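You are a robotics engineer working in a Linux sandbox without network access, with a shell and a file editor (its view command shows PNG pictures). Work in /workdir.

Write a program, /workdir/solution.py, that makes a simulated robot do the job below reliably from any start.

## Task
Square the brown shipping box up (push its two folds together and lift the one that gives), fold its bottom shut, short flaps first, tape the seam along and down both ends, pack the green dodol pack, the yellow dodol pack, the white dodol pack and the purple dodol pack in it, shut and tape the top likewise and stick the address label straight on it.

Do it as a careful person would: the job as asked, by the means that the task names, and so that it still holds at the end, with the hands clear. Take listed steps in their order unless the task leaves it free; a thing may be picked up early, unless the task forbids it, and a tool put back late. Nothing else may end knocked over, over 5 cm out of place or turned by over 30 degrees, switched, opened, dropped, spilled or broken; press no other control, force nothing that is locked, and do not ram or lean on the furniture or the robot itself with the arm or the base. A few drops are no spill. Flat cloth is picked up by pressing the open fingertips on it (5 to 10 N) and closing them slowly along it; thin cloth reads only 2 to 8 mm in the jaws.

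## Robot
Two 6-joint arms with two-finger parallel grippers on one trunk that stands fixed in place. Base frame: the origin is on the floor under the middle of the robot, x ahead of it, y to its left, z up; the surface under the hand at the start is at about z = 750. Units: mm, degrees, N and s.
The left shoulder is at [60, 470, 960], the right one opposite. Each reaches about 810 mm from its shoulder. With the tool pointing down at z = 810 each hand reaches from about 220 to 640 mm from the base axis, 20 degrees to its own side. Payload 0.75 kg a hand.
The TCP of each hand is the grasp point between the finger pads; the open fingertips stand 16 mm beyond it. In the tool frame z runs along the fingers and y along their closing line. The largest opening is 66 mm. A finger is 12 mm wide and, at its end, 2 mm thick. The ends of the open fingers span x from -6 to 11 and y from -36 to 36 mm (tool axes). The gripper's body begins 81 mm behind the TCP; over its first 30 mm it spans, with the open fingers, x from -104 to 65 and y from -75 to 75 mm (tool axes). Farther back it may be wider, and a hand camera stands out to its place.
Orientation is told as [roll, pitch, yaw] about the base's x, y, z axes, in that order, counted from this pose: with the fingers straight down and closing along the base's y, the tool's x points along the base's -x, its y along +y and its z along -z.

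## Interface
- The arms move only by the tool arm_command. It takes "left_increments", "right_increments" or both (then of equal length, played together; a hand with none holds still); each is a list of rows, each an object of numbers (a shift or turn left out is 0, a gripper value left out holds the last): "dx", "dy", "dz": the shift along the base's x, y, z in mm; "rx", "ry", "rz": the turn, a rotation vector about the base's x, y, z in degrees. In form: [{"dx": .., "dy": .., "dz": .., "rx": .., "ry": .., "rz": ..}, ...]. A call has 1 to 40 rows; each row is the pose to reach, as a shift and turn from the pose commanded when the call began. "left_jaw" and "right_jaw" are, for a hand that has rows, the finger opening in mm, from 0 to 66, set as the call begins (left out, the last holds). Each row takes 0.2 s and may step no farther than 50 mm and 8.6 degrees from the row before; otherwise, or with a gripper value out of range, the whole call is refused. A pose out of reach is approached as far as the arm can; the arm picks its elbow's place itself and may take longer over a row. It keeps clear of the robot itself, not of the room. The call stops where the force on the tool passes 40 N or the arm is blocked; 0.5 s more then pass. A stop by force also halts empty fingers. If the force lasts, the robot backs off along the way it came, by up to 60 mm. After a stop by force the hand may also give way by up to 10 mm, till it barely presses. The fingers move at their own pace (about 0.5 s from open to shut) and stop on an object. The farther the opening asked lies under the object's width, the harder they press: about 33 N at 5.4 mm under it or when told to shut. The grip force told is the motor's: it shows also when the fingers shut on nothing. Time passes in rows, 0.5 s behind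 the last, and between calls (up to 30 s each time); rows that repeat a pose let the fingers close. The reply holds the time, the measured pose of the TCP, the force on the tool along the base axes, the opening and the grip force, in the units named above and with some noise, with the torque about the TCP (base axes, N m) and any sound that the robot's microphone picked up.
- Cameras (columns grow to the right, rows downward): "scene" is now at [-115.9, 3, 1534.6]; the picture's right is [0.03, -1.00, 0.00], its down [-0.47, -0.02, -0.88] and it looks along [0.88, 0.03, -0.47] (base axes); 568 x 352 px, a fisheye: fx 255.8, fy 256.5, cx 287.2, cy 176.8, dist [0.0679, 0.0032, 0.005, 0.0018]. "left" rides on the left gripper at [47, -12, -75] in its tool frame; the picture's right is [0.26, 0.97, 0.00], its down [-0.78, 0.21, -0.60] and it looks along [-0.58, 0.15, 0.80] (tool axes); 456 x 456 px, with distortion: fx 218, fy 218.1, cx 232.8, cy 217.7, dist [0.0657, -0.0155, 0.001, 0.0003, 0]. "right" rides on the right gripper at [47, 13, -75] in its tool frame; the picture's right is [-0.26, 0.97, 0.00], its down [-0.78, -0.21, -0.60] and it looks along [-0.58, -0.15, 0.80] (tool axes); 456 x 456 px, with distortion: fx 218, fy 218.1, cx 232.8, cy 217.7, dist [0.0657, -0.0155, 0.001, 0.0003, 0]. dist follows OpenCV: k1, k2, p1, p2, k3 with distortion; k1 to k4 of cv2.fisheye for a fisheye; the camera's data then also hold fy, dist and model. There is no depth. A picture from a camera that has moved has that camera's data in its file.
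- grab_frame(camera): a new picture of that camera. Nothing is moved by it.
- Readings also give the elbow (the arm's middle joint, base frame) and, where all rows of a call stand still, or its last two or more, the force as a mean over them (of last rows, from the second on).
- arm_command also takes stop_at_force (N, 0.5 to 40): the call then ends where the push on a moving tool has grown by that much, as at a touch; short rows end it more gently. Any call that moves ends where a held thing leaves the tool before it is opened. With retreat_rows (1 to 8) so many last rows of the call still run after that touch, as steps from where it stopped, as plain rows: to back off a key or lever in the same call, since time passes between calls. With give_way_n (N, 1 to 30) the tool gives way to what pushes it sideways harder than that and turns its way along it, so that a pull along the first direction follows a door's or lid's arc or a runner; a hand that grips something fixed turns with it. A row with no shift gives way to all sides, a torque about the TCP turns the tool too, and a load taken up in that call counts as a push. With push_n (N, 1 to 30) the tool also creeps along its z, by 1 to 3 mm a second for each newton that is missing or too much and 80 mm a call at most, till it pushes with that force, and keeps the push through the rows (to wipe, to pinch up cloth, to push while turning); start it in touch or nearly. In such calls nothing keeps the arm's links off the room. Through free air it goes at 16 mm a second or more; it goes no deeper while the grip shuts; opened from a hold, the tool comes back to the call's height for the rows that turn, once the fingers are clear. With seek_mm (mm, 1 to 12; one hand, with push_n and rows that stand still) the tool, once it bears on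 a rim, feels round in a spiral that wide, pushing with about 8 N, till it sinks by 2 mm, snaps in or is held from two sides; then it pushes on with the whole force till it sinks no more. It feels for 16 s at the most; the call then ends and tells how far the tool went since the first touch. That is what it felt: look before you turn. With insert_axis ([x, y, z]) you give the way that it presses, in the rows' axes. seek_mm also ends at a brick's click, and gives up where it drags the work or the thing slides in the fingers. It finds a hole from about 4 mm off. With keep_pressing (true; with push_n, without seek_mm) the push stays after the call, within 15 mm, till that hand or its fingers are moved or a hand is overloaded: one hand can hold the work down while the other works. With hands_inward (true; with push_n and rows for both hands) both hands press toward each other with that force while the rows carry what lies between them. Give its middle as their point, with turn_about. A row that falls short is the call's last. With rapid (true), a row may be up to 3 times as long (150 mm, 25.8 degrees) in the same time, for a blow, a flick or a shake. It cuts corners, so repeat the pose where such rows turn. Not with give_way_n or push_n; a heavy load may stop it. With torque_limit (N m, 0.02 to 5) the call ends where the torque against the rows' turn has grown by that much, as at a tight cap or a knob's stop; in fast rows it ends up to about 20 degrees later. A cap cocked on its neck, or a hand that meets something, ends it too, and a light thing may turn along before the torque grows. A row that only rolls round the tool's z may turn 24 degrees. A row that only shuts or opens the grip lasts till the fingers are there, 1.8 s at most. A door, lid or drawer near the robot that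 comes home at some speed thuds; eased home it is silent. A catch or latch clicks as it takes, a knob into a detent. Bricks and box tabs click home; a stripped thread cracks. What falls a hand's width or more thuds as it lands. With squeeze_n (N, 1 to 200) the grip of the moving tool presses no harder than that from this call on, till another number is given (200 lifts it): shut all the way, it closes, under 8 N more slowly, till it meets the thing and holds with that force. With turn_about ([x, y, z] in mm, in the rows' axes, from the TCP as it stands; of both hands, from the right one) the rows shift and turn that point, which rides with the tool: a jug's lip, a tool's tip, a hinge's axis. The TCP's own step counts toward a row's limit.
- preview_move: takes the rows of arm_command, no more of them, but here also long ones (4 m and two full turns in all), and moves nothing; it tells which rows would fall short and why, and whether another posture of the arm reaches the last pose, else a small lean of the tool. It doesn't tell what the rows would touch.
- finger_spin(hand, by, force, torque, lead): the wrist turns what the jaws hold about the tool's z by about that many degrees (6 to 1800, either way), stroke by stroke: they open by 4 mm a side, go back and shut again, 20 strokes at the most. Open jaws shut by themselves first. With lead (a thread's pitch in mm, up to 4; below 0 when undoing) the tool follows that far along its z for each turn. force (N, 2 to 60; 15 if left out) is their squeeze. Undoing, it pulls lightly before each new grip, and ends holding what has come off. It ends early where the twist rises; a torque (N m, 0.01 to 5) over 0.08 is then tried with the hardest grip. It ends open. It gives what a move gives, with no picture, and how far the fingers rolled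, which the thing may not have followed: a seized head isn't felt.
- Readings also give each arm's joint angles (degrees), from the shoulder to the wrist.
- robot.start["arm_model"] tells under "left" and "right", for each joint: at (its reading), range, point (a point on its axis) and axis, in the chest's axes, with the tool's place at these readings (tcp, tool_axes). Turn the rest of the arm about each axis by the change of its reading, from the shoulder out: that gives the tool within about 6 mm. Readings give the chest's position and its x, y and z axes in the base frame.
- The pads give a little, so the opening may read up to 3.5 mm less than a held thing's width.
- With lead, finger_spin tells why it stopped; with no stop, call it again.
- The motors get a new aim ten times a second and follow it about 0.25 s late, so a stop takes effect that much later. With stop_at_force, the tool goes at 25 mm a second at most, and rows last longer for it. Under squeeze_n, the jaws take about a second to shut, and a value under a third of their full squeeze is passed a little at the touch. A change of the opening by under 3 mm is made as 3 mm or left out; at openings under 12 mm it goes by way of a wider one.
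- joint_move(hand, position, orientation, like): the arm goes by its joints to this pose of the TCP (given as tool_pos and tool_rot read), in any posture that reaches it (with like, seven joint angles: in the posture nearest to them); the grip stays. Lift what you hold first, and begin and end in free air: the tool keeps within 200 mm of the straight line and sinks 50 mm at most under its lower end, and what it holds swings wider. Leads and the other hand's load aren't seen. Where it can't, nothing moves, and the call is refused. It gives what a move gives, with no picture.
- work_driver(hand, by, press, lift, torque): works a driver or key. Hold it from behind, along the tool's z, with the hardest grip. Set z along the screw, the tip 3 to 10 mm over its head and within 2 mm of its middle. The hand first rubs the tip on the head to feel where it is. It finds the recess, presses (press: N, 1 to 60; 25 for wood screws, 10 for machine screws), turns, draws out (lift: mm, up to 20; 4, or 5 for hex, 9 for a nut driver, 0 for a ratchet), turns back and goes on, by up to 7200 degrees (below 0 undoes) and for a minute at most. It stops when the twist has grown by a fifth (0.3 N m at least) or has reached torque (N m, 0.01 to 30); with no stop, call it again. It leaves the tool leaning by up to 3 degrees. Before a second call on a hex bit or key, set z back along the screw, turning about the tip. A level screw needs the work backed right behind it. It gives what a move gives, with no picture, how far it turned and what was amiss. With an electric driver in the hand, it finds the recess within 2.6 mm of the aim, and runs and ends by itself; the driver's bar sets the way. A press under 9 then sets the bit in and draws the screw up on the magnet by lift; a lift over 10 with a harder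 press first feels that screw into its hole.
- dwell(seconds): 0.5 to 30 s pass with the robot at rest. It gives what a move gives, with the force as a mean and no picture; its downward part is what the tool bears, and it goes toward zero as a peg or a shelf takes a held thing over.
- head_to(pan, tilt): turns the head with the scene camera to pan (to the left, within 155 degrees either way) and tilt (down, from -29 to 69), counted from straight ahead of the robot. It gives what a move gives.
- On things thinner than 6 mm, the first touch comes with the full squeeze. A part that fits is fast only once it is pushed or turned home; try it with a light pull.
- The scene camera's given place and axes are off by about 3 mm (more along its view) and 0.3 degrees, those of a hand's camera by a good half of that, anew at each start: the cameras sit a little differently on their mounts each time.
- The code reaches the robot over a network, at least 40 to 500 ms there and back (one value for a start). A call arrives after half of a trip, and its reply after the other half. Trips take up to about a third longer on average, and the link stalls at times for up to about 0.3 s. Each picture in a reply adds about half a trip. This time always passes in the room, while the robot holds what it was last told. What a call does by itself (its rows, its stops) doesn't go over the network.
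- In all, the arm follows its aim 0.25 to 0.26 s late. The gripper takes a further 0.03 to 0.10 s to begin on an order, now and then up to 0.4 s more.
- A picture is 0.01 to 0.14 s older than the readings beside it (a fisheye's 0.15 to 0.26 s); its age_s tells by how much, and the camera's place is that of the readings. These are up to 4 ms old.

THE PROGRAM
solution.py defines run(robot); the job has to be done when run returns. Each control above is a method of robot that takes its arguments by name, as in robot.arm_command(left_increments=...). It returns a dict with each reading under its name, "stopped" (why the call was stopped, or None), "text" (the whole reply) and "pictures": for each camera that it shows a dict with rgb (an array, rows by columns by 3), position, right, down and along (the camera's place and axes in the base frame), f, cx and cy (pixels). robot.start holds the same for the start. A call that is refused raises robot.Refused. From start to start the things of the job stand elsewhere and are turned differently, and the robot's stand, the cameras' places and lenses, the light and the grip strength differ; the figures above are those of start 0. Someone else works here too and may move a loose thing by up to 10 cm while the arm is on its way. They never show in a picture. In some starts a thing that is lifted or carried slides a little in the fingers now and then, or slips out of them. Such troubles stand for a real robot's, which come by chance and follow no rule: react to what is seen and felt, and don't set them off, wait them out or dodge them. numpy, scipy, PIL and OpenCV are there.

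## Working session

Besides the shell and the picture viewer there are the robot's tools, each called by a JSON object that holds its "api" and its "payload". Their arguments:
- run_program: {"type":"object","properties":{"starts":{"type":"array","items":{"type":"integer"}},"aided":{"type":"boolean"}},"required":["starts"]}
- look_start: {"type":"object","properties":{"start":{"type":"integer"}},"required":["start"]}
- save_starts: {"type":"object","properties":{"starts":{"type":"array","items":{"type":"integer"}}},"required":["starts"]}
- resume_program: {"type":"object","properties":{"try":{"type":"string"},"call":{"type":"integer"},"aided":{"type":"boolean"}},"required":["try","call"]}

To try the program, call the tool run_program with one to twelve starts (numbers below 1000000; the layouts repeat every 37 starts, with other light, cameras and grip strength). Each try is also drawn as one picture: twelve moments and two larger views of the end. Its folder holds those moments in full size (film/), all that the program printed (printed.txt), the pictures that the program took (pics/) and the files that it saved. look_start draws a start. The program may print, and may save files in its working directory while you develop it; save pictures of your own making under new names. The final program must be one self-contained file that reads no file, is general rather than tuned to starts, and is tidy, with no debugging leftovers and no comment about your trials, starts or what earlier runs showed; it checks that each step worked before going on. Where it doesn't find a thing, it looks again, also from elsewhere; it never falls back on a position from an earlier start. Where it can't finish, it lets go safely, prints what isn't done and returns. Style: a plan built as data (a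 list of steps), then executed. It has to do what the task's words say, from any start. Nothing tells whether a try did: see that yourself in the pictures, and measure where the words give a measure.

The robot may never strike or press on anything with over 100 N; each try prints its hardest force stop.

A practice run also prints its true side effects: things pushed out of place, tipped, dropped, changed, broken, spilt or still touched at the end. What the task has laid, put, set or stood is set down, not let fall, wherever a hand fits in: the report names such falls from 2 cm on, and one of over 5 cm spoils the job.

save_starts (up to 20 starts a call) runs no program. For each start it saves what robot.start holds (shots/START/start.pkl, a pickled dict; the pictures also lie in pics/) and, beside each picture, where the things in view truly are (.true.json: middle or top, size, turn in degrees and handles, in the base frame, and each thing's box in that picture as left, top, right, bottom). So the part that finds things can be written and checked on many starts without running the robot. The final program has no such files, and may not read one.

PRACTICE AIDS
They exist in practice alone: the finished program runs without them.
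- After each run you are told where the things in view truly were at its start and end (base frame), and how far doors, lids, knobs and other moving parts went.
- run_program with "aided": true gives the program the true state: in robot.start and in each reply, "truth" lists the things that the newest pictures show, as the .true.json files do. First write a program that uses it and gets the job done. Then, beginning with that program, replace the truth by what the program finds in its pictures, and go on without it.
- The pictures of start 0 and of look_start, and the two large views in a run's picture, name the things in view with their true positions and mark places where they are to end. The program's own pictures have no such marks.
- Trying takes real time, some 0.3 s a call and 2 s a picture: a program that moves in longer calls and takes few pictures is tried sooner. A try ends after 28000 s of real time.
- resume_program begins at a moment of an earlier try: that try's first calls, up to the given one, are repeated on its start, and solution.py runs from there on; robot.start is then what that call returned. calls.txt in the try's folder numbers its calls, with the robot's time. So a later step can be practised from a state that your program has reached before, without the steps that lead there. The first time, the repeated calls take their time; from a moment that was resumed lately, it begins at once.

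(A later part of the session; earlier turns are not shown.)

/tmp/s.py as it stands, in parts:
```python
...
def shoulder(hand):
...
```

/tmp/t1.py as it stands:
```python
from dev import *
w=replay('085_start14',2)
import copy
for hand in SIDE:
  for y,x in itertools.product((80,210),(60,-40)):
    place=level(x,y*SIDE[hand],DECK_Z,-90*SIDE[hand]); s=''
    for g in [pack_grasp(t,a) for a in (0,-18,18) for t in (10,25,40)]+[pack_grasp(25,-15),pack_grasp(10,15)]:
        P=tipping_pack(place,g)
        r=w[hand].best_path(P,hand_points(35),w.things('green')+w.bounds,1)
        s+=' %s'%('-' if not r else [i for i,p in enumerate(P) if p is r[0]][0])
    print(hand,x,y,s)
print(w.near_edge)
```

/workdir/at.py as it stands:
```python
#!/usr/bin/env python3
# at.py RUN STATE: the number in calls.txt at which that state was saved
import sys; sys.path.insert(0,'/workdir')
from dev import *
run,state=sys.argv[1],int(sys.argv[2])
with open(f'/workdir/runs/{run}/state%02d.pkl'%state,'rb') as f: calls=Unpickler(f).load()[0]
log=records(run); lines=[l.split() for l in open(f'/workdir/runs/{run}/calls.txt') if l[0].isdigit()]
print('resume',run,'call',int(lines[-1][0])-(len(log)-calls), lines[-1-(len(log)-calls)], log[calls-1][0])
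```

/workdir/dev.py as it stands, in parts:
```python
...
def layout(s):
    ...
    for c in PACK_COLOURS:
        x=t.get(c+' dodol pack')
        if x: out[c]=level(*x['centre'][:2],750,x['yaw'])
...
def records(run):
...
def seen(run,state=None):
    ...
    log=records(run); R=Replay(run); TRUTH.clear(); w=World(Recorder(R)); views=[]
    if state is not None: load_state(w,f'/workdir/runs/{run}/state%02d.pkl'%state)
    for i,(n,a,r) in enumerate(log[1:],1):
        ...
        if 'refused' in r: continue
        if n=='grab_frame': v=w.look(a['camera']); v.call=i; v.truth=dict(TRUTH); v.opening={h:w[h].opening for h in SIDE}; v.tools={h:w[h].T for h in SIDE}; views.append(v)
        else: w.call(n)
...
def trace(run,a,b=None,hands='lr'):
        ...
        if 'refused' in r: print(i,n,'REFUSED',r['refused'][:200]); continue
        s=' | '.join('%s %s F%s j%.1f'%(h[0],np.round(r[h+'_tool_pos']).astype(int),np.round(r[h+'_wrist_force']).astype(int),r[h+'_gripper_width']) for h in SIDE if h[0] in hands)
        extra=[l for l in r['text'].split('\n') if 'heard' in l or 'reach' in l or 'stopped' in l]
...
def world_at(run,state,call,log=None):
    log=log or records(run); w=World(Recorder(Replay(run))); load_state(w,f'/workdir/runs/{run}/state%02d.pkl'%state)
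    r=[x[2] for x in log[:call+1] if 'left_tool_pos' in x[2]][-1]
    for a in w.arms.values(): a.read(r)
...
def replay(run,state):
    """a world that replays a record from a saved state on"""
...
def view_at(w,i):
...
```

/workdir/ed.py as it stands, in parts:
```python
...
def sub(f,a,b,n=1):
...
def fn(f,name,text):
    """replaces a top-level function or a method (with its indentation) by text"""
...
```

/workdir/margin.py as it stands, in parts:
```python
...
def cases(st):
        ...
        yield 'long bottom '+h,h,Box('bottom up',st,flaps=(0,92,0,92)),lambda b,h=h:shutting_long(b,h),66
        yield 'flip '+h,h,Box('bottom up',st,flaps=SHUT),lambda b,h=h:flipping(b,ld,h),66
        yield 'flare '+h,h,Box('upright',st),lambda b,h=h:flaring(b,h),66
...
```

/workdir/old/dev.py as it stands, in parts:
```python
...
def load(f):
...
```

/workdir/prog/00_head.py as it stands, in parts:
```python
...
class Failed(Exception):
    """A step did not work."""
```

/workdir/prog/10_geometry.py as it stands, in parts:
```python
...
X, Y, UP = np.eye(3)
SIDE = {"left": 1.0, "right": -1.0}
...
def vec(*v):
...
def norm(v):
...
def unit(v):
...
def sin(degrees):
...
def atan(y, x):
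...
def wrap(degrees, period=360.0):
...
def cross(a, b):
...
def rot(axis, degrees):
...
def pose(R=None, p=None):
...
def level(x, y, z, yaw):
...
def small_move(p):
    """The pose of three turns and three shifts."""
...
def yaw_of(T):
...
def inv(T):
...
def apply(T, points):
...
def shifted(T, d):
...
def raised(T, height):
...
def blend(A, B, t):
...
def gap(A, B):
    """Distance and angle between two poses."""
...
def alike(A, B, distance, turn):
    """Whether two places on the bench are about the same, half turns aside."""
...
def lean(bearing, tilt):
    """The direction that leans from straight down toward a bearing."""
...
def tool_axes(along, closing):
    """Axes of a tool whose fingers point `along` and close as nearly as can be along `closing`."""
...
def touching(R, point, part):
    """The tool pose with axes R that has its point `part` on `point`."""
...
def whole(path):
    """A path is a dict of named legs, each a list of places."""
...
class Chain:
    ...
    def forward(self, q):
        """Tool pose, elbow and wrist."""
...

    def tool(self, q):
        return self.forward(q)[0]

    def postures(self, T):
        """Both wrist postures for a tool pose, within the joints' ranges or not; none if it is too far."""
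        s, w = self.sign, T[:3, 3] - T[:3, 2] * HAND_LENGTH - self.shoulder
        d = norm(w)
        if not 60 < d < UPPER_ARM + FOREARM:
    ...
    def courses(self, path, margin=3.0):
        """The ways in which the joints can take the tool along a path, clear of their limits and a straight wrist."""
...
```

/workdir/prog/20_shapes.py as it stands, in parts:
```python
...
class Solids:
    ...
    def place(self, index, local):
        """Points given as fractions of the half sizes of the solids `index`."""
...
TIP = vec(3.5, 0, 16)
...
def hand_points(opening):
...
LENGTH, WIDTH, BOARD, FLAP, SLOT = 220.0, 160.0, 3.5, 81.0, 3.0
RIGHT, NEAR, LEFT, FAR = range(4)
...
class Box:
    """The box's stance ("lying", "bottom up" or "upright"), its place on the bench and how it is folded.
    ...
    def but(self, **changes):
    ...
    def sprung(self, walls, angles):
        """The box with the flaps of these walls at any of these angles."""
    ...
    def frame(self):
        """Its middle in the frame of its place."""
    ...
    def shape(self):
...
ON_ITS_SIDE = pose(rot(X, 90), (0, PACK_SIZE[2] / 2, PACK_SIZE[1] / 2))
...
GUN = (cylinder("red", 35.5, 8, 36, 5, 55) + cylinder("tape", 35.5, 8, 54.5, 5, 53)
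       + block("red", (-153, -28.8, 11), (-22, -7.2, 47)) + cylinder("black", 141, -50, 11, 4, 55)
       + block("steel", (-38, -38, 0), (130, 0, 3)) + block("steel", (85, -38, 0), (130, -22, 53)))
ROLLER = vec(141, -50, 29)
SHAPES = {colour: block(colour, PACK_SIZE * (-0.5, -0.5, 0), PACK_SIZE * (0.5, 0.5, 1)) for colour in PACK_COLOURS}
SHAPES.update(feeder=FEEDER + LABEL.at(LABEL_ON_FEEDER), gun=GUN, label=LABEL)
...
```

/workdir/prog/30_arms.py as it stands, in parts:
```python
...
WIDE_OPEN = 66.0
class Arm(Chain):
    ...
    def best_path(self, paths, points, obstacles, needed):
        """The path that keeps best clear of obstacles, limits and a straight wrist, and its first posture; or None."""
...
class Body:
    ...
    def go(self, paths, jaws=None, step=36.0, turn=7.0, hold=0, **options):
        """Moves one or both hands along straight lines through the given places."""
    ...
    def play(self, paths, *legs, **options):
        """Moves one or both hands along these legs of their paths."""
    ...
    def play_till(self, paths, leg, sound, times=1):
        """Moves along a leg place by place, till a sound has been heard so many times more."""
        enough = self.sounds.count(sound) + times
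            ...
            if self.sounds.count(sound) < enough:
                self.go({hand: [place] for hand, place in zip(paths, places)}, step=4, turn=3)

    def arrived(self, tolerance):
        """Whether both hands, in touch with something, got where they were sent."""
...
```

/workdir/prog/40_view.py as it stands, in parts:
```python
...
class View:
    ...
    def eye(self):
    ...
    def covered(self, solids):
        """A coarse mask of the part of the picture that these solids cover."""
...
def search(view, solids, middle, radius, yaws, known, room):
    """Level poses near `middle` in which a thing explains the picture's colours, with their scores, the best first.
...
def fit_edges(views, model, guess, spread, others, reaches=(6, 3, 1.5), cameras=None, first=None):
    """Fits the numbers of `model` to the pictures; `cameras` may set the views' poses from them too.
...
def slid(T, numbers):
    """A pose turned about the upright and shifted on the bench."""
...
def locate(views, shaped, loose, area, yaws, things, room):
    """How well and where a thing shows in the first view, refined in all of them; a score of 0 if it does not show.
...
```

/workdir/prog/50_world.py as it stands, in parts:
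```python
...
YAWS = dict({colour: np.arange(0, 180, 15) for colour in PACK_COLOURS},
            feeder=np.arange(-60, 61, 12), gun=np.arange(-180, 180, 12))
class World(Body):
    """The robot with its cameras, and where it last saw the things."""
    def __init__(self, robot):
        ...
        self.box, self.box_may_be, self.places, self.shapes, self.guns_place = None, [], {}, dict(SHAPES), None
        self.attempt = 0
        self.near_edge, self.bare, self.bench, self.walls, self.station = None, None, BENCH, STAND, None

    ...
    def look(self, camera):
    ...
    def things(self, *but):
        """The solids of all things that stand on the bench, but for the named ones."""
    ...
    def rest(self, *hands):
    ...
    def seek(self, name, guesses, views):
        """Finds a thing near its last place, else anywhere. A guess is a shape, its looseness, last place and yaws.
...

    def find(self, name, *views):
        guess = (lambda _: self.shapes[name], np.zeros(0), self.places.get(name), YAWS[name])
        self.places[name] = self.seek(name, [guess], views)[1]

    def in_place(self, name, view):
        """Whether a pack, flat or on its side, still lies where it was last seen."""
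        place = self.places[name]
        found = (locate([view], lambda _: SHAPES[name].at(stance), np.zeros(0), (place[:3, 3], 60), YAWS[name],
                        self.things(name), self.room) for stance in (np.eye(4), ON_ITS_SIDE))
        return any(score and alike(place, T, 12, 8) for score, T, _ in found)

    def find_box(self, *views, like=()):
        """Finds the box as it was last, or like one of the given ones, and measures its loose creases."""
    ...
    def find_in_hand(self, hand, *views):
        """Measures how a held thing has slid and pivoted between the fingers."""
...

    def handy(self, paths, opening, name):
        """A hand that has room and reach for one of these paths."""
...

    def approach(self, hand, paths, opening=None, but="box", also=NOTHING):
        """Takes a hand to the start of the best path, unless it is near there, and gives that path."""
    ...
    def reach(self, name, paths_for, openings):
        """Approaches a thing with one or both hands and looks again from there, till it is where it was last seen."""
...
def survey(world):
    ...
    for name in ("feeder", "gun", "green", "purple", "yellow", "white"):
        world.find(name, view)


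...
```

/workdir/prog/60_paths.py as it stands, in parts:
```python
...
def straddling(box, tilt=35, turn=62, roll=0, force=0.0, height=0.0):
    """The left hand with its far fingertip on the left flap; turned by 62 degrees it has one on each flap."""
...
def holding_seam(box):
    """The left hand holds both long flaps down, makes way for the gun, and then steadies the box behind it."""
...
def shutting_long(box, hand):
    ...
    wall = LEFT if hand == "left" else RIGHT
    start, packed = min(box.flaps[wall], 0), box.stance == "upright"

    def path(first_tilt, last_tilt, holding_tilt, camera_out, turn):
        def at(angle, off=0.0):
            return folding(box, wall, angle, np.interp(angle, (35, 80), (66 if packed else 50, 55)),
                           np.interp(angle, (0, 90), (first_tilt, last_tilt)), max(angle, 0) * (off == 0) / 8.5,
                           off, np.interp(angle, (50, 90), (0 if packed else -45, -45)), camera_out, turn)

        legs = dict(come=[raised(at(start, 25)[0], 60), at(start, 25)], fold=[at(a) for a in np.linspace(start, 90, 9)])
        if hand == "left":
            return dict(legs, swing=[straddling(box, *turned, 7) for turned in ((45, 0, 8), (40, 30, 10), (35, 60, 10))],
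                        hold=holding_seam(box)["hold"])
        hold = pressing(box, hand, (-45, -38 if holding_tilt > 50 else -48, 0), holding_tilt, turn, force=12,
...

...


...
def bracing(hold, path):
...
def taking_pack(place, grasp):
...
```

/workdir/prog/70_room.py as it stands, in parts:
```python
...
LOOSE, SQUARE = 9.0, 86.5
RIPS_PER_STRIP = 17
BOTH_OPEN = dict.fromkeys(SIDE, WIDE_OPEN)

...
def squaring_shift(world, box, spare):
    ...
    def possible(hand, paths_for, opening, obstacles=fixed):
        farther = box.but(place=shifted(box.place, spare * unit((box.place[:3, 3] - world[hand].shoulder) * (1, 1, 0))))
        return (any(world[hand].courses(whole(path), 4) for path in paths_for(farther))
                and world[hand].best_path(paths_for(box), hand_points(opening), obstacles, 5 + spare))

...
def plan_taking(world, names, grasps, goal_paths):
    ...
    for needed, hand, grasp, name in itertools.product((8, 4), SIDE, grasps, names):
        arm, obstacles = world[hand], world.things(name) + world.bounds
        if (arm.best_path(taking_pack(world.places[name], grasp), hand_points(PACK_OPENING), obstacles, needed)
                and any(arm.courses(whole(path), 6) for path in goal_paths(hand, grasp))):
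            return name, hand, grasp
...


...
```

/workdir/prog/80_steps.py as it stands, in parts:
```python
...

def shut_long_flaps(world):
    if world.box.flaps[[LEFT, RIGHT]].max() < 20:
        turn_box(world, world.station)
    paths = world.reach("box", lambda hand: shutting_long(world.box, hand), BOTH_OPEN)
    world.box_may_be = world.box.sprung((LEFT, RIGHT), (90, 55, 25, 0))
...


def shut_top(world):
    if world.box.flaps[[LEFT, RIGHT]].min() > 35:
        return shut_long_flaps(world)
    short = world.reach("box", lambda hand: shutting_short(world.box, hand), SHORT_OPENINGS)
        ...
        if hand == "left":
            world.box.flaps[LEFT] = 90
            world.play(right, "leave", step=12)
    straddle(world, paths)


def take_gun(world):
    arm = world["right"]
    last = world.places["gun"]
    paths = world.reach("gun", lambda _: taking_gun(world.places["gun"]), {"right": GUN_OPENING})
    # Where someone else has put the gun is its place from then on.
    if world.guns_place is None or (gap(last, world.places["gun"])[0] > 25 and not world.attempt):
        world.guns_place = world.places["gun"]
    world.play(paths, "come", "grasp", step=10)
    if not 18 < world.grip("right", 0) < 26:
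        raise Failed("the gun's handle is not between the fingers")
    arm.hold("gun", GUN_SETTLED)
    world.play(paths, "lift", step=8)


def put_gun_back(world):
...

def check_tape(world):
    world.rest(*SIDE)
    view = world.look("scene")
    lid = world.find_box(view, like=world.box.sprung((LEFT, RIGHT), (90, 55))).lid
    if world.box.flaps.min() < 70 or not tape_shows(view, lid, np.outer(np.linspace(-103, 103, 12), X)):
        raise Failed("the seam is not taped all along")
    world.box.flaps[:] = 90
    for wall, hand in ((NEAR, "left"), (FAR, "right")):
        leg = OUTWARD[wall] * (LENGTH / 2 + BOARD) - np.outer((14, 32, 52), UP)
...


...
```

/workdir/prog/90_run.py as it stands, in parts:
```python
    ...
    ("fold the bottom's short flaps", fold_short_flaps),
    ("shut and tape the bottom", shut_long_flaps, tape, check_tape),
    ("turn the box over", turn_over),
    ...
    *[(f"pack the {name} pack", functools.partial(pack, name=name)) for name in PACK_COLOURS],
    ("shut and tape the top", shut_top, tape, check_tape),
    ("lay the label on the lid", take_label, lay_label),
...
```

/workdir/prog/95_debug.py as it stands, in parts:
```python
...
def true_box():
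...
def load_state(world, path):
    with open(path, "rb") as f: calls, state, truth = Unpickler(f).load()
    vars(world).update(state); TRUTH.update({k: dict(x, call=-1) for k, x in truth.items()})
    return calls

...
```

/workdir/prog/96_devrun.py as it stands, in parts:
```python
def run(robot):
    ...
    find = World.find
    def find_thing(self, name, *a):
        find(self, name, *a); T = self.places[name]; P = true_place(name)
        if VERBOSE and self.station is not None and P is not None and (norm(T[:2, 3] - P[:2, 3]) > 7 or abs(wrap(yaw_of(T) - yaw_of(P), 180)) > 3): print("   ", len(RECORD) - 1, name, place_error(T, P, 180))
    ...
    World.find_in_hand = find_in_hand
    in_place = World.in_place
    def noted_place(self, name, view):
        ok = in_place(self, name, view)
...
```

```bash
cd /workdir && cat ed.py && cp -r prog old/prog_091 && python3 - <<'E'
from ed import *
# --- geometry / arms
sub('10','''    def tool(self, q):
        return self.forward(q)[0]
''','''    def tool(self, q):
        return self.forward(q)[0]

    def farther(self, place, by):
        """A place moved away from the shoulder."""
        return shifted(place, by * unit((place[:3, 3] - self.shoulder) * (1, 1, 0)))
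''')
sub('20','''ROLLER = vec(141, -50, 29)
''','''ROLLER, ROLL = vec(141, -50, 29), 1
GUN_STANCES = [GUN] + [GUN.at(pose(rot(Y, -pitch) @ rot(X, 90 * s), (0, 29 * s, height)))
                       for s, pitch, height in ((1, 6.2, 46), (-1, 21.4, 49))]
''')
sub('30','''        """Moves along a leg place by place, till a sound has been heard so many times more."""''',
'''        """Moves along a leg place by place, till a sound has been heard so many times more; tells if it has."""''')
sub('30','''                self.go({hand: [place] for hand, place in zip(paths, places)}, step=4, turn=3)
''','''                self.go({hand: [place] for hand, place in zip(paths, places)}, step=4, turn=3)
        return self.sounds.count(sound) >= enough
''')
# --- world
sub('50','''        self.attempt = 0
''','''        self.attempt, self.taped = 0, None
''')
sub('50','''    def find(self, name, *views):
        guess = (lambda _: self.shapes[name], np.zeros(0), self.places.get(name), YAWS[name])
        self.places[name] = self.seek(name, [guess], views)[1]
''','''    def find(self, name, *views, like=()):
        """Finds a thing in its last shape, or in one of the given ones."""
        shapes = list(like) or [self.shapes[name]]
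        guesses = [(lambda _, shape=shape: shape, np.zeros(0), self.places.get(name), YAWS[name]) for shape in shapes]
        best, self.places[name], _ = self.seek(name, guesses, views)
        self.shapes[name] = shapes[best]
''')
sub('50','''        place = self.places[name]
        found = (locate([view], lambda _: SHAPES[name].at(stance), np.zeros(0), (place[:3, 3], 60), YAWS[name],
                        self.things(name), self.room) for stance in (np.eye(4), ON_ITS_SIDE))
        return any(score and alike(place, T, 12, 8) for score, T, _ in found)
''','''        place, known = self.places[name], view.covered(self.things(name))
        found = (search(view, SHAPES[name].at(stance), place[:3, 3], 60, yaw_of(place) + np.arange(-40, 41, 8),
                        known, self.room)[:1] for stance in (np.eye(4), ON_ITS_SIDE))
        return any(score > 0.35 and alike(place, T, 12, 12) for score, T in itertools.chain.from_iterable(found))
''')
sub('50','''    def handy(self''','''    def find_roller(self):
        """Where the gun's roller truly is in the lid's frame, as both gun and box give way; None if that is unclear."""
        arm, box = self["right"], self.box

        def model(p):
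            return arm.held.at(arm.T @ small_move(p[:6])) + box.shape().at(slid(box.place, p[6:]))

        numbers, counts = fit_edges([self.look("scene"), self.look("right")], model, np.zeros(9),
                                    (4, 6, 4, 3, 2, 3, 5, 5, 2), self.things("box") + self.room, (12, 8, 4, 2))
        if (counts[:, 1] < np.maximum(0.3 * counts[:, 0], 10)).any():
            return None
        lid = box.but(place=slid(box.place, numbers[6:])).lid
        return apply(inv(lid) @ arm.T @ small_move(numbers[:6]) @ arm.in_hand, ROLLER)

    def handy(self''')
# --- paths
sub('60','''                           off, np.interp(angle, (50, 90), (0 if packed else -45, -45)), camera_out, turn)
''','''                           off, np.interp(angle, (50, 90), (first_spot, -45)), camera_out, turn)
''')
sub('60','''    start, packed = min(box.flaps[wall], 0), box.stance == "upright"

    def path(first_tilt''','''    start, packed = min(box.flaps[wall], 0), box.stance == "upright"
    first_spot = {"left": 0, "right": -25}[hand] if packed else -45

    def path(first_tilt''')
sub('60','''            return dict(legs, swing=[straddling(box, *turned, 7) for turned in ((45, 0, 8), (40, 30, 10), (35, 60, 10))],
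                        hold=holding_seam(box)["hold"])''','''            return dict(legs, press=[(at(90)[0], -24 * UP)],
                        swing=[straddling(box, *turned, 7) for turned in ((45, 0, 8), (40, 30, 10), (35, 60, 10))],
                        hold=holding_seam(box)["hold"])''')
fn('60','flipping','''def at_corner(frame, hand, end, pitch, off=0.0, force=0.0):
    """Open fingers round the box's corner on the hand's own side, at the far (1) or the near (-1) end."""
    corner, bearing = vec(end * (LENGTH / 2 + BOARD), SIDE[hand] * (WIDTH / 2 + BOARD), 0), atan(-SIDE[hand], -end)
    inward = lean(bearing, 90)
    R = tool_axes(lean(bearing, 90 - pitch), cross(inward, UP))
    depth = WIDE_OPEN / 2 - off - 7.5 * abs(sin(pitch))
    return frame @ touching(R, corner + inward * depth, TIP), frame[:3, :3] @ unit(corner) * -force


def realigning(box, goal, diagonal, hand):
    """Two opposite corners of the upright box are clasped, and it is slid to a place."""
    def path(pitch):
        def at(place, off=0.0, force=0.0, lift=0.0):
            return at_corner(raised(place @ box.frame, 18 + lift), hand, diagonal * SIDE[hand], pitch, off, force)

        return dict(come=[at(box.place, 45, lift=60), at(box.place, 45), at(box.place, 12)],
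                    clasp=[at(box.place), at(box.place, force=8)],
                    slide=[at(blend(box.place, goal, t), force=8) for t in (0.25, 0.5, 0.75, 1)],
                    leave=[at(goal), at(goal, 45), at(goal, 45, lift=60)])

    return [path(pitch) for pitch in (45, 55, 65, 35)]


def flipping(box, landing, hand):
    """Two opposite corners are clasped, and the box is rolled over about that diagonal."""
    def at(frame, pitch, off=0.0, force=0.0):
        return at_corner(frame, hand, -SIDE[hand], pitch, off, force)

    def aloft(roll, height, yaw=-50):
        return level(392, -50, height, yaw) @ pose(rot(vec(LENGTH / 2 + BOARD, -WIDTH / 2 - BOARD, 0), roll))

    start = raised(box.middle, -17)
    end = raised(Box("upright", landing).middle, 18) @ pose(rot(X, 180))
    return [dict(come=[at(raised(start, 70), pitch, 55), at(start, pitch, 55), at(start, pitch, 12)],
                 clasp=[at(start, pitch), at(start, pitch, force=9)], lift=[at(raised(start, 48), pitch, force=9)],
                 rise=[at(aloft(0, 960, -47), pitch, force=9), at(aloft(0, 1010), 0, force=9)],
                 roll=[at(aloft(roll, 1010), 0, force=9) for roll in range(15, 181, 15)],
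                 lower=[at(raised(blend(aloft(180, end[2, 3]), end, 0.5), 100), -40, force=9),
                        at(raised(end, 20), -45, force=9)],
                 put=[at(raised(end, -4), -45, force=9)],
                 leave=[at(end, -45), at(end, -45, 50), at(raised(end, 120), -45, 60)]) for pitch in (45, 55, 30)]
''')
fn('60','taping','''def toppling(gun):
    """Shut fingers push the top of the roll over, so that a gun that stands on its edge lies flat again."""
    out, top = gun.axes[ROLL][:, 2], gun.middles[ROLL] + 32 * UP

    def path(R):
        def at(across, lift=0.0):
            return touching(R, top + across * out + lift * UP, TIP)

        return dict(come=[at(52, 60), at(52)], push=[at(-35)], leave=[at(-35, 70)])

    return [path(tool_axes(tilted, side * out)) for side in (1, -1)
            for tilted in (-UP, -UP + 0.4 * cross(out, UP), -UP - 0.4 * cross(out, UP))]


OVER_THE_EDGE, LAST_OF_THE_LEG = -18, -34


def taping(box, gun, aside=0.0, sunk=10.0):
    """The roller goes up the far wall, along the seam and down the near wall; `gun` is its pose in the hand.

    It rounds each edge without pushing, or the soft arm would hook it there. `aside` steers it onto the seam;
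    on the near wall the gun twists in the grip, so that the roller lies lower than it is sent, by `sunk`.
    """
    def at(x, z, tilt, push=(0, 0), y=0):
        R = rot(Y, -tilt) @ np.column_stack([-UP, X, -Y])
        # A push toward the robot also deflects the arm to the left.
        y += aside + 1.7 * min(push[0], 0)
        return box.lid @ touching(R, (x, y, z), ROLLER) @ inv(gun), box.lid[:3, :3] @ vec(push[0], 0, push[1])

    radius = 10.0
    wall = LENGTH / 2 + BOARD + radius
    leg = [min(LAST_OF_THE_LEG + sunk - step, OVER_THE_EDGE) for step in range(0, 19, 3)]
    return dict(come=[at(150, 40, 0, y=-130), at(150, -20, 0), at(145, -30, 0), at(wall + 6, -30, 0)],
                start=[at(wall, -30, 0)] + [at(wall, z, 0, (-5.5, 0)) for z in range(-30, -55, -3)],
                up=[at(wall, -14, 0, (-5.5, 0)), at(wall, -10, 0, (-2, 0)), at(wall + 2, -6, 0), at(wall + 2, 8, 0),
                    at(wall - 2, 20, 0), at(103, 20, 0)],
                begin=[at(103, radius, 0)] + [at(103, radius, 0, (0, -8))] * 2 + [at(35, radius, 10, (0, -8))],
                along=[at(-40, radius, 36, (0, -9)), at(-80, radius, 46, (0, -9))],
                over=[at(-113, radius, 54, (0, -9)), at(-121, 7, 56, (0, -5)), at(-wall - 8, -2, 62),
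                      at(-wall - 6, -8, 70), at(-wall, -8, 70), at(-wall, -8, 70, (7, 0)),
                      at(-wall, OVER_THE_EDGE, 70, (7, 0))],
                down=[at(-wall, leg[0], 70, (7, 0))],
                end=[at(-wall, z, 70, (7, 0)) for z in leg[1:]] + [at(-wall, leg[-2], 70, (f, 0)) for f in (1, 8)],
                cut=[at(-wall, -33, 55, (4, 0))] + [at(-wall - 2, -34, tilt, (5, 0)) for tilt in range(41, 25, -3)],
                off=[at(-wall - 4, -34, 40), at(-150, -34, 40)],
                leave=[at(-160, 20, 20, y=-30), at(-160, 60, 20, y=-160)])
''')
# --- room
sub('70','RIPS_PER_STRIP = 17\n','')
sub('70','''        farther = box.but(place=shifted(box.place, spare * unit((box.place[:3, 3] - world[hand].shoulder) * (1, 1, 0))))
''','''        farther = box.but(place=world[hand].farther(box.place, spare))
''')
sub('70','''        arm, obstacles = world[hand], world.things(name) + world.bounds
        if (arm.best_path(taking_pack(world.places[name], grasp), hand_points(PACK_OPENING), obstacles, needed)
''','''        arm, place, obstacles = world[hand], world.places[name], world.things(name) + world.bounds
        if (any(arm.courses(whole(path)) for path in taking_pack(arm.farther(place, 7), grasp))
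                and arm.best_path(taking_pack(place, grasp), hand_points(PACK_OPENING), obstacles, needed)
''')
# --- steps
sub('80','''def shut_long_flaps(world):
    if world.box.flaps''','''def shut_long_flaps(world):
    if world.taped == world.box.stance:
        return
    if world.box.flaps''')
sub('80','''def shut_top(world):
    if world.box.flaps[[LEFT, RIGHT]].min() > 35:
''','''def realign(world):
    """Slides the upright box back to its station, if it has strayed and the hands can get at it."""
    for diagonal in (-1, 1, -1):
        def paths_for(hand):
            return realigning(world.box, world.station, diagonal, hand)

        if not alike(world.box.place, world.station, 22, 6) and all(
                world[hand].best_path(paths_for(hand), hand_points(WIDE_OPEN), world.things("box") + world.bounds, 5)
                for hand in SIDE):
            paths = world.reach("box", paths_for, BOTH_OPEN)
            world.play(paths, "come", step=15)
            world.play(paths, "clasp", "slide", step=4, turn=2)
            world.play(paths, "leave", step=12)
            world.box.place = world.station
            world.rest(*SIDE)
            world.find_box()


def shut_top(world):
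    if world.taped == world.box.stance:
        return
    realign(world)
    if world.box.flaps[[LEFT, RIGHT]].min() > 35:
''')
sub('80','''            world.box.flaps[LEFT] = 90
            world.play(right, "leave", step=12)
''','''            world.box.flaps[LEFT] = 90
            world.play(paths, "press")
            world.play(right, "leave", step=12)
''')
sub('80','''    arm = world["right"]
    last = world.places["gun"]
''','''    arm = world["right"]
    if world.shapes["gun"] is not GUN:
        paths = world.reach("gun", lambda _: toppling(world.shapes["gun"].at(world.places["gun"])), {"right": 0.0})
        world.play(paths, "come", step=15)
        world.play(paths, "push", step=3)
        world.play(paths, "leave", step=15)
        world.rest("right")
        world.find("gun", like=GUN_STANCES)
        if world.shapes["gun"] is not GUN:
            raise Failed("the gun does not lie flat")
    last = world.places["gun"]
''')
fn('80','tape','''def return_gun(world):
    """Sees to it that the gun lies in its place, also after a fall."""
    for _ in range(3):
        if world["right"].holds:
            put_gun_back(world)
        if world.shapes["gun"] is GUN and np.less(gap(world.places["gun"], world.guns_place), (30, 18)).all():
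            return
        take_gun(world)
    raise Failed("the gun does not stay in its place")


def tape(world):
    """Tapes the seam while the left hand holds the flaps down. The tape rips off the roll as it sticks."""
    if world.taped == world.box.stance:
        return
    arm, steering = world["right"], {"aside": 0.0}

    def paths(hold=None):
        right = taping(world.box, arm.in_hand, **steering)
        return dict({"left": bracing(left["left"][hold][-1], right)} if hold else {}, right=right)

    def steer(onto=0.0):
        if (roller := world.find_roller()) is not None:
            steering["aside"] += np.clip(onto - roller[1], -14, 14)
        return roller

    take_gun(world)
    world.find_box(world.look("scene"))
    left = {"left": holding_seam(world.box)}
    world.approach("right", [paths()["right"]])
    world.find_in_hand("right", world.look("scene"), world.look("right"))
    arm.tip = apply(arm.in_hand, ROLLER)
    rips = world.sounds.count("rip")
    world.play(paths(), "come", step=20, turn=5)
    begun = world.play_till(paths("hold"), "start", "rip", rips + 2 - world.sounds.count("rip"))
    world.play(paths("hold"), "up", step=5, turn=3)
    steer()
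    world.play(paths("hold"), "begin", step=5, turn=3)
    world.play(left, "leave", step=12)
    steer(onto=4)
    world.play(paths(), "along", step=5, turn=3)
    world.play(left, "steady", step=8)
    steer()
    world.play(paths("steady"), "over", step=4, turn=3)
    if (roller := steer()) is not None:
        steering["sunk"] = np.clip(OVER_THE_EDGE - roller[2], -4, 24)
    world.play(paths("steady"), "down", step=4)
    ended = world.play_till(paths("steady"), "end", "rip")
    world.play_till(paths("steady"), "cut", "snap")
    world.play(paths("steady"), "off", step=4, turn=3)
    if begun and ended:
        world.taped = world.box.stance
    world.play(paths(), "leave", step=15)
    world.play(left, "free", step=15)
''')
sub('80','''def check_tape(world):
    world.rest(*SIDE)
    view = world.look("scene")
    lid = world.find_box(view, like=world.box.sprung((LEFT, RIGHT), (90, 55))).lid
''','''def check_tape(world):
    world.rest(*SIDE)
    view = world.look("scene")
    lid = world.find_box(view, like=world.box.sprung((LEFT, RIGHT), (90, 55))).lid
    heard, world.taped = world.taped == world.box.stance, None
    if not heard:
        raise Failed("the tape was not heard to stick down both ends")
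''')
sub('80','''            world.find(name, view)
''','''            world.find(name, view, like=GUN_STANCES if name == "gun" else ())
''')
sub('90','shut_long_flaps, tape, check_tape','shut_long_flaps, tape, return_gun, check_tape')
sub('90','shut_top, tape, check_tape','shut_top, tape, return_gun, check_tape')
sub('96','''    def find_thing(self, name, *a):
        find(self, name, *a);''','''    def find_thing(self, name, *a, **k):
        find(self, name, *a, **k);''')
sub('96','''    in_place = World.in_place
''','''    find_roller = World.find_roller
    def noted_roller(self):
        r = find_roller(self); t = true_box(); s = "%d" % (len(RECORD) - 1)
        if t and "red tape gun" in TRUTH and VERBOSE:
            lid = level(*t[0][:2, 3], t[0][2, 3] + 51.5, wrap(yaw_of(t[0]) + 26, 180) - 26); G = true_gun(self)
            print("    roller", s, None if r is None else r.round(), "true", apply(inv(lid) @ G, (141, -50, 0)).round(), said(self))
        elif r is None: print("[%s no roller]" % s, end="")
        return r
    World.find_roller = noted_roller
    in_place = World.in_place
''')
E
grep -n "taped\|vars(world).update" prog/95_debug.py; sed -i 's/    vars(world).update(state); TRUTH/    vars(world).update(state); world.shapes["gun"] = next(g for g in GUN_STANCES if np.allclose(g.middles, world.shapes["gun"].middles)); TRUTH/' prog/95_debug.py; python3 -c "import dev"; cat margin.py | head -40
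```

```text
import re
def sub(f,a,b,n=1):
    f=[x for x in __import__('glob').glob('/workdir/prog/%s*'%f)][0]
    s=open(f).read(); assert s.count(a)>=1,(f,a); open(f,'w').write(s.replace(a,b) if n==0 else s.replace(a,b,n))
def fn(f,name,text):
    """replaces a top-level function or a method (with its indentation) by text"""
    f=[x for x in __import__('glob').glob('/workdir/prog/%s*'%f)][0]
    s=open(f).read(); m=re.search(r'^( *)def %s\(.*?\n(?=\n*(?:^\1\S|^\S|\Z))(?<!,\n)'%name,s,re.M|re.S); assert m,(f,name)
    rest=s[m.end():]
    open(f,'w').write(s[:m.start()]+(text.strip('\n')+'\n'+rest if text.strip() else rest.lstrip('\n')))
96:    vars(world).update(state); TRUTH.update({k: dict(x, call=-1) for k, x in truth.items()})
# which paths become impossible when the box stands a little off its station
import warnings; warnings.simplefilter("ignore")
from dev import *
import dry
w=dry.world_for(0); w.places={}
H=GUN_SETTLED
def cases(st):
    cw,ld=crosswise(st),landing(st)
    for h in SIDE:
        yield 'overbend '+h,h,Box('bottom up',cw),lambda b,h=h:overbending(b,h),50
        yield 'long bottom '+h,h,Box('bottom up',st,flaps=(0,92,0,92)),lambda b,h=h:shutting_long(b,h),66
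        yield 'flip '+h,h,Box('bottom up',st,flaps=SHUT),lambda b,h=h:flipping(b,ld,h),66
        yield 'flare '+h,h,Box('upright',st),lambda b,h=h:flaring(b,h),66
        yield 'short top '+h,h,Box('upright',st,flaps=FLARED),lambda b,h=h:shutting_short(b,h),SHORT_OPENINGS[h]
        yield 'long top '+h,h,Box('upright',st,flaps=(-20,90,-20,90)),lambda b,h=h:shutting_long(b,h),66
    yield 'turn1','right',Box('bottom up',cw,flaps=(0,92,0,92)),lambda b:turning(b,st),40
    yield 'turn2','right',Box('upright',ld),lambda b:turning(b,st),40
    for s in ('bottom up','upright'):
        yield 'tape '+s,'right',Box(s,st,flaps=SHUT),lambda b:[taping(b,H)],22
        yield 'hold '+s,'left',Box(s,st,flaps=SHUT),lambda b:[holding_seam(b)],66
    for n in PACK_COLOURS:
        yield 'pack '+n,'left',Box('upright',st,flaps=FLARED),lambda b,n=n:packing(b,n,pack_grasp(*SLOTS[n][2:])),47
D,A=float(sys.argv[1]),float(sys.argv[2]); only=sys.argv[3:] 
for st in STATIONS:
    out=[]
    for name,h,box,f,o in cases(st):
        if only and not any(k in name for k in only): continue
        bad=[]
        for d in [(0,0,0)]+list(itertools.product((-D,D),(-D,D),(-A,A)))+[(0,0,A),(0,0,-A),(0,0,A/2),(0,0,-A/2)]:
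            b=box.but(place=slid(box.place,d))
            if not w[h].best_path(f(b),hand_points(o),w.bounds,1): bad.append(''.join('-0+'[int(np.sign(x))+1] for x in d))
        if bad: out.append('%s: %s'%(name,' '.join(bad)))
    print(st[:2,3],*out,sep='\n   ',flush=True)
```

```bash
cd /workdir && cat > /tmp/t.py <<'E'
from dev import *
# in_place over all close-in pictures of recent runs
import collections
res=collections.Counter()
for run in ['091_start%d'%s for s in (20,24,25,26,27)]+['088_start3','088_start9','088_start22']:
    log=records(run)
    for state in (2,9,10,11,12):
        try: w=replay(run,state)
        except FileNotFoundError: continue
        a=w.R.i
        with open(f'/workdir/runs/{run}/state%02d.pkl'%(state+1),'rb') as f: b=Unpickler(f).load()[0]
        for i in range(a,b):
            n,g,r=log[i]
            if n!='grab_frame' or g['camera']=='scene' or 'left_tool_pos' not in log[i-1][2] or abs(log[i-1][2][g['camera']+'_gripper_width']-61)>1: continue
            v=view_at(w,i); tip=w[g['camera']].T[:3,3]
            T={x['name'].split()[0]:x for x in r['truth'] if x['name'].endswith('dodol pack')}
            for name,x in T.items():
                if name in w.places: w.places[name]=level(*x['centre'][:2],750 if x['centre'][2]<800 else 834,x['yaw'])
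            for name,x in T.items():
                if name in w.places and norm(tip-x['centre'])<58 and (x['centre'][0]<200 or state==2):
                    P=w.places[name]; out=[]
                    for d in ((2,-2,2),(0,25,0),(22,0,0),(30,30,0),(0,0,25)):
                        w.places[name]=P@level(d[0],d[1],0,d[2]); out.append(w.in_place(name,v))
                    w.places[name]=P; res[tuple(out)]+=1
                    if not out[0] or any(out[1:]): print(run,i,name,out)
print(res)
w=replay('091_start21',86); w.places['gun']=level(470,-400,750,0)
for c in (480,483):
    v=view_at(w,c); t=time.time()
    print([ (lambda r:(round(r[0],2),None if r[1] is None else np.r_[r[1][:2,3],yaw_of(r[1])]))(locate([v],lambda _:s,np.zeros(0),(w.places['gun'][:3,3],130.),YAWS['gun'],w.things('gun'),w.room)) for s in GUN_STANCES],time.time()-t)
w=replay('091_start21',6)
for c in (483-483+282,):
    pass
E
cp /tmp/t.py t1.py; timeout 560 python3 t1.py 2>&1 | tail -30
```

```text
091_start20 86 yellow [True, False, True, False, False]
091_start20 315 green [True, False, True, False, False]
091_start20 317 green [True, False, True, False, False]
091_start24 104 purple [True, False, True, False, False]
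091_start24 110 purple [True, False, True, False, False]
091_start26 106 white [True, False, True, False, False]
091_start26 377 green [True, False, True, False, False]
091_start26 379 green [True, False, True, False, False]
091_start27 55 green [True, False, True, False, False]
091_start27 313 green [True, False, True, False, False]
091_start27 315 green [True, False, True, False, False]
091_start27 319 green [True, False, True, False, False]
091_start27 321 green [True, False, True, False, False]
088_start3 54 green [True, False, True, False, False]
088_start3 84 purple [True, False, True, False, False]
088_start3 86 purple [True, False, True, False, False]
088_start3 305 green [True, False, True, False, False]
088_start9 327 green [True, False, True, False, False]
Counter({(True, False, False, False, False): 60, (True, False, True, False, False): 18})
[(0.0, None), (np.float64(1.6), array([ 488.1, -417.4,   34.4])), (0.0, None)] 1.5532290935516357
[(0.0, None), (np.float64(1.25), array([ 487.8, -416.1,   31.3])), (0.0, None)] 1.6146085262298584
```

```bash
cd /workdir && timeout 560 python3 margin.py 10 4 "long top" tape 2>&1 | cut -c1-200
```

```text
[385. -40.]
[370. -45.]
[370. -60.]
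[355. -65.]
[355. -90.]
```

```bash
cd /workdir && ls && wc -l prog/* && cat bd.sh final.sh
```

```text
__pycache__
at.py
bd.sh
dev.py
dry.py
dryall.sh
ed.py
exp
final.sh
margin.py
mk.sh
mont.py
nearstat.py
old
pics
prog
rips.py
roller.py
rollstat.py
rollstat2.py
rp.py
runs
shots
solution.py
src
start0
t1.py
tables.json
tables0.json
tr.py
v
    17 prog/00_head.py
   261 prog/10_geometry.py
   217 prog/20_shapes.py
   253 prog/30_arms.py
   308 prog/40_view.py
   296 prog/50_world.py
   450 prog/60_paths.py
   184 prog/70_room.py
   534 prog/80_steps.py
    46 prog/90_run.py
   120 prog/95_debug.py
    64 prog/96_devrun.py
  2750 total
#!/bin/bash
# dev build: bd.sh FIRST UPTO [run whose state FIRST is loaded] [extra file]
cd /workdir
{ cat prog/[0-8]*.py prog/90_*.py prog/95_debug.py prog/96_devrun.py
  echo; echo "FIRST, UPTO, VERBOSE, TRIES = $1, $2, ${V:-1}, ${T:-2}"
  if [ -n "$3" ] && [ "$3" != - ]; then printf 'STATE = "/workdir/runs/%s/state%02d.pkl"\n' $3 ${S:-$1}; else echo "STATE = None"; fi
  [ -n "$4" ] && cat $4; } > solution.py
python3 -m py_compile solution.py && echo built; if [ -n "$3" ] && [ "$3" != - ]; then python3 at.py $3 ${S:-$1}; fi
#!/bin/bash
cd /workdir; cat prog/[0-8]*.py prog/90_*.py | python3 -c "
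import sys; print(sys.stdin.read().rstrip())" > solution.py; python3 -m py_compile solution.py && wc -l solution.py
```

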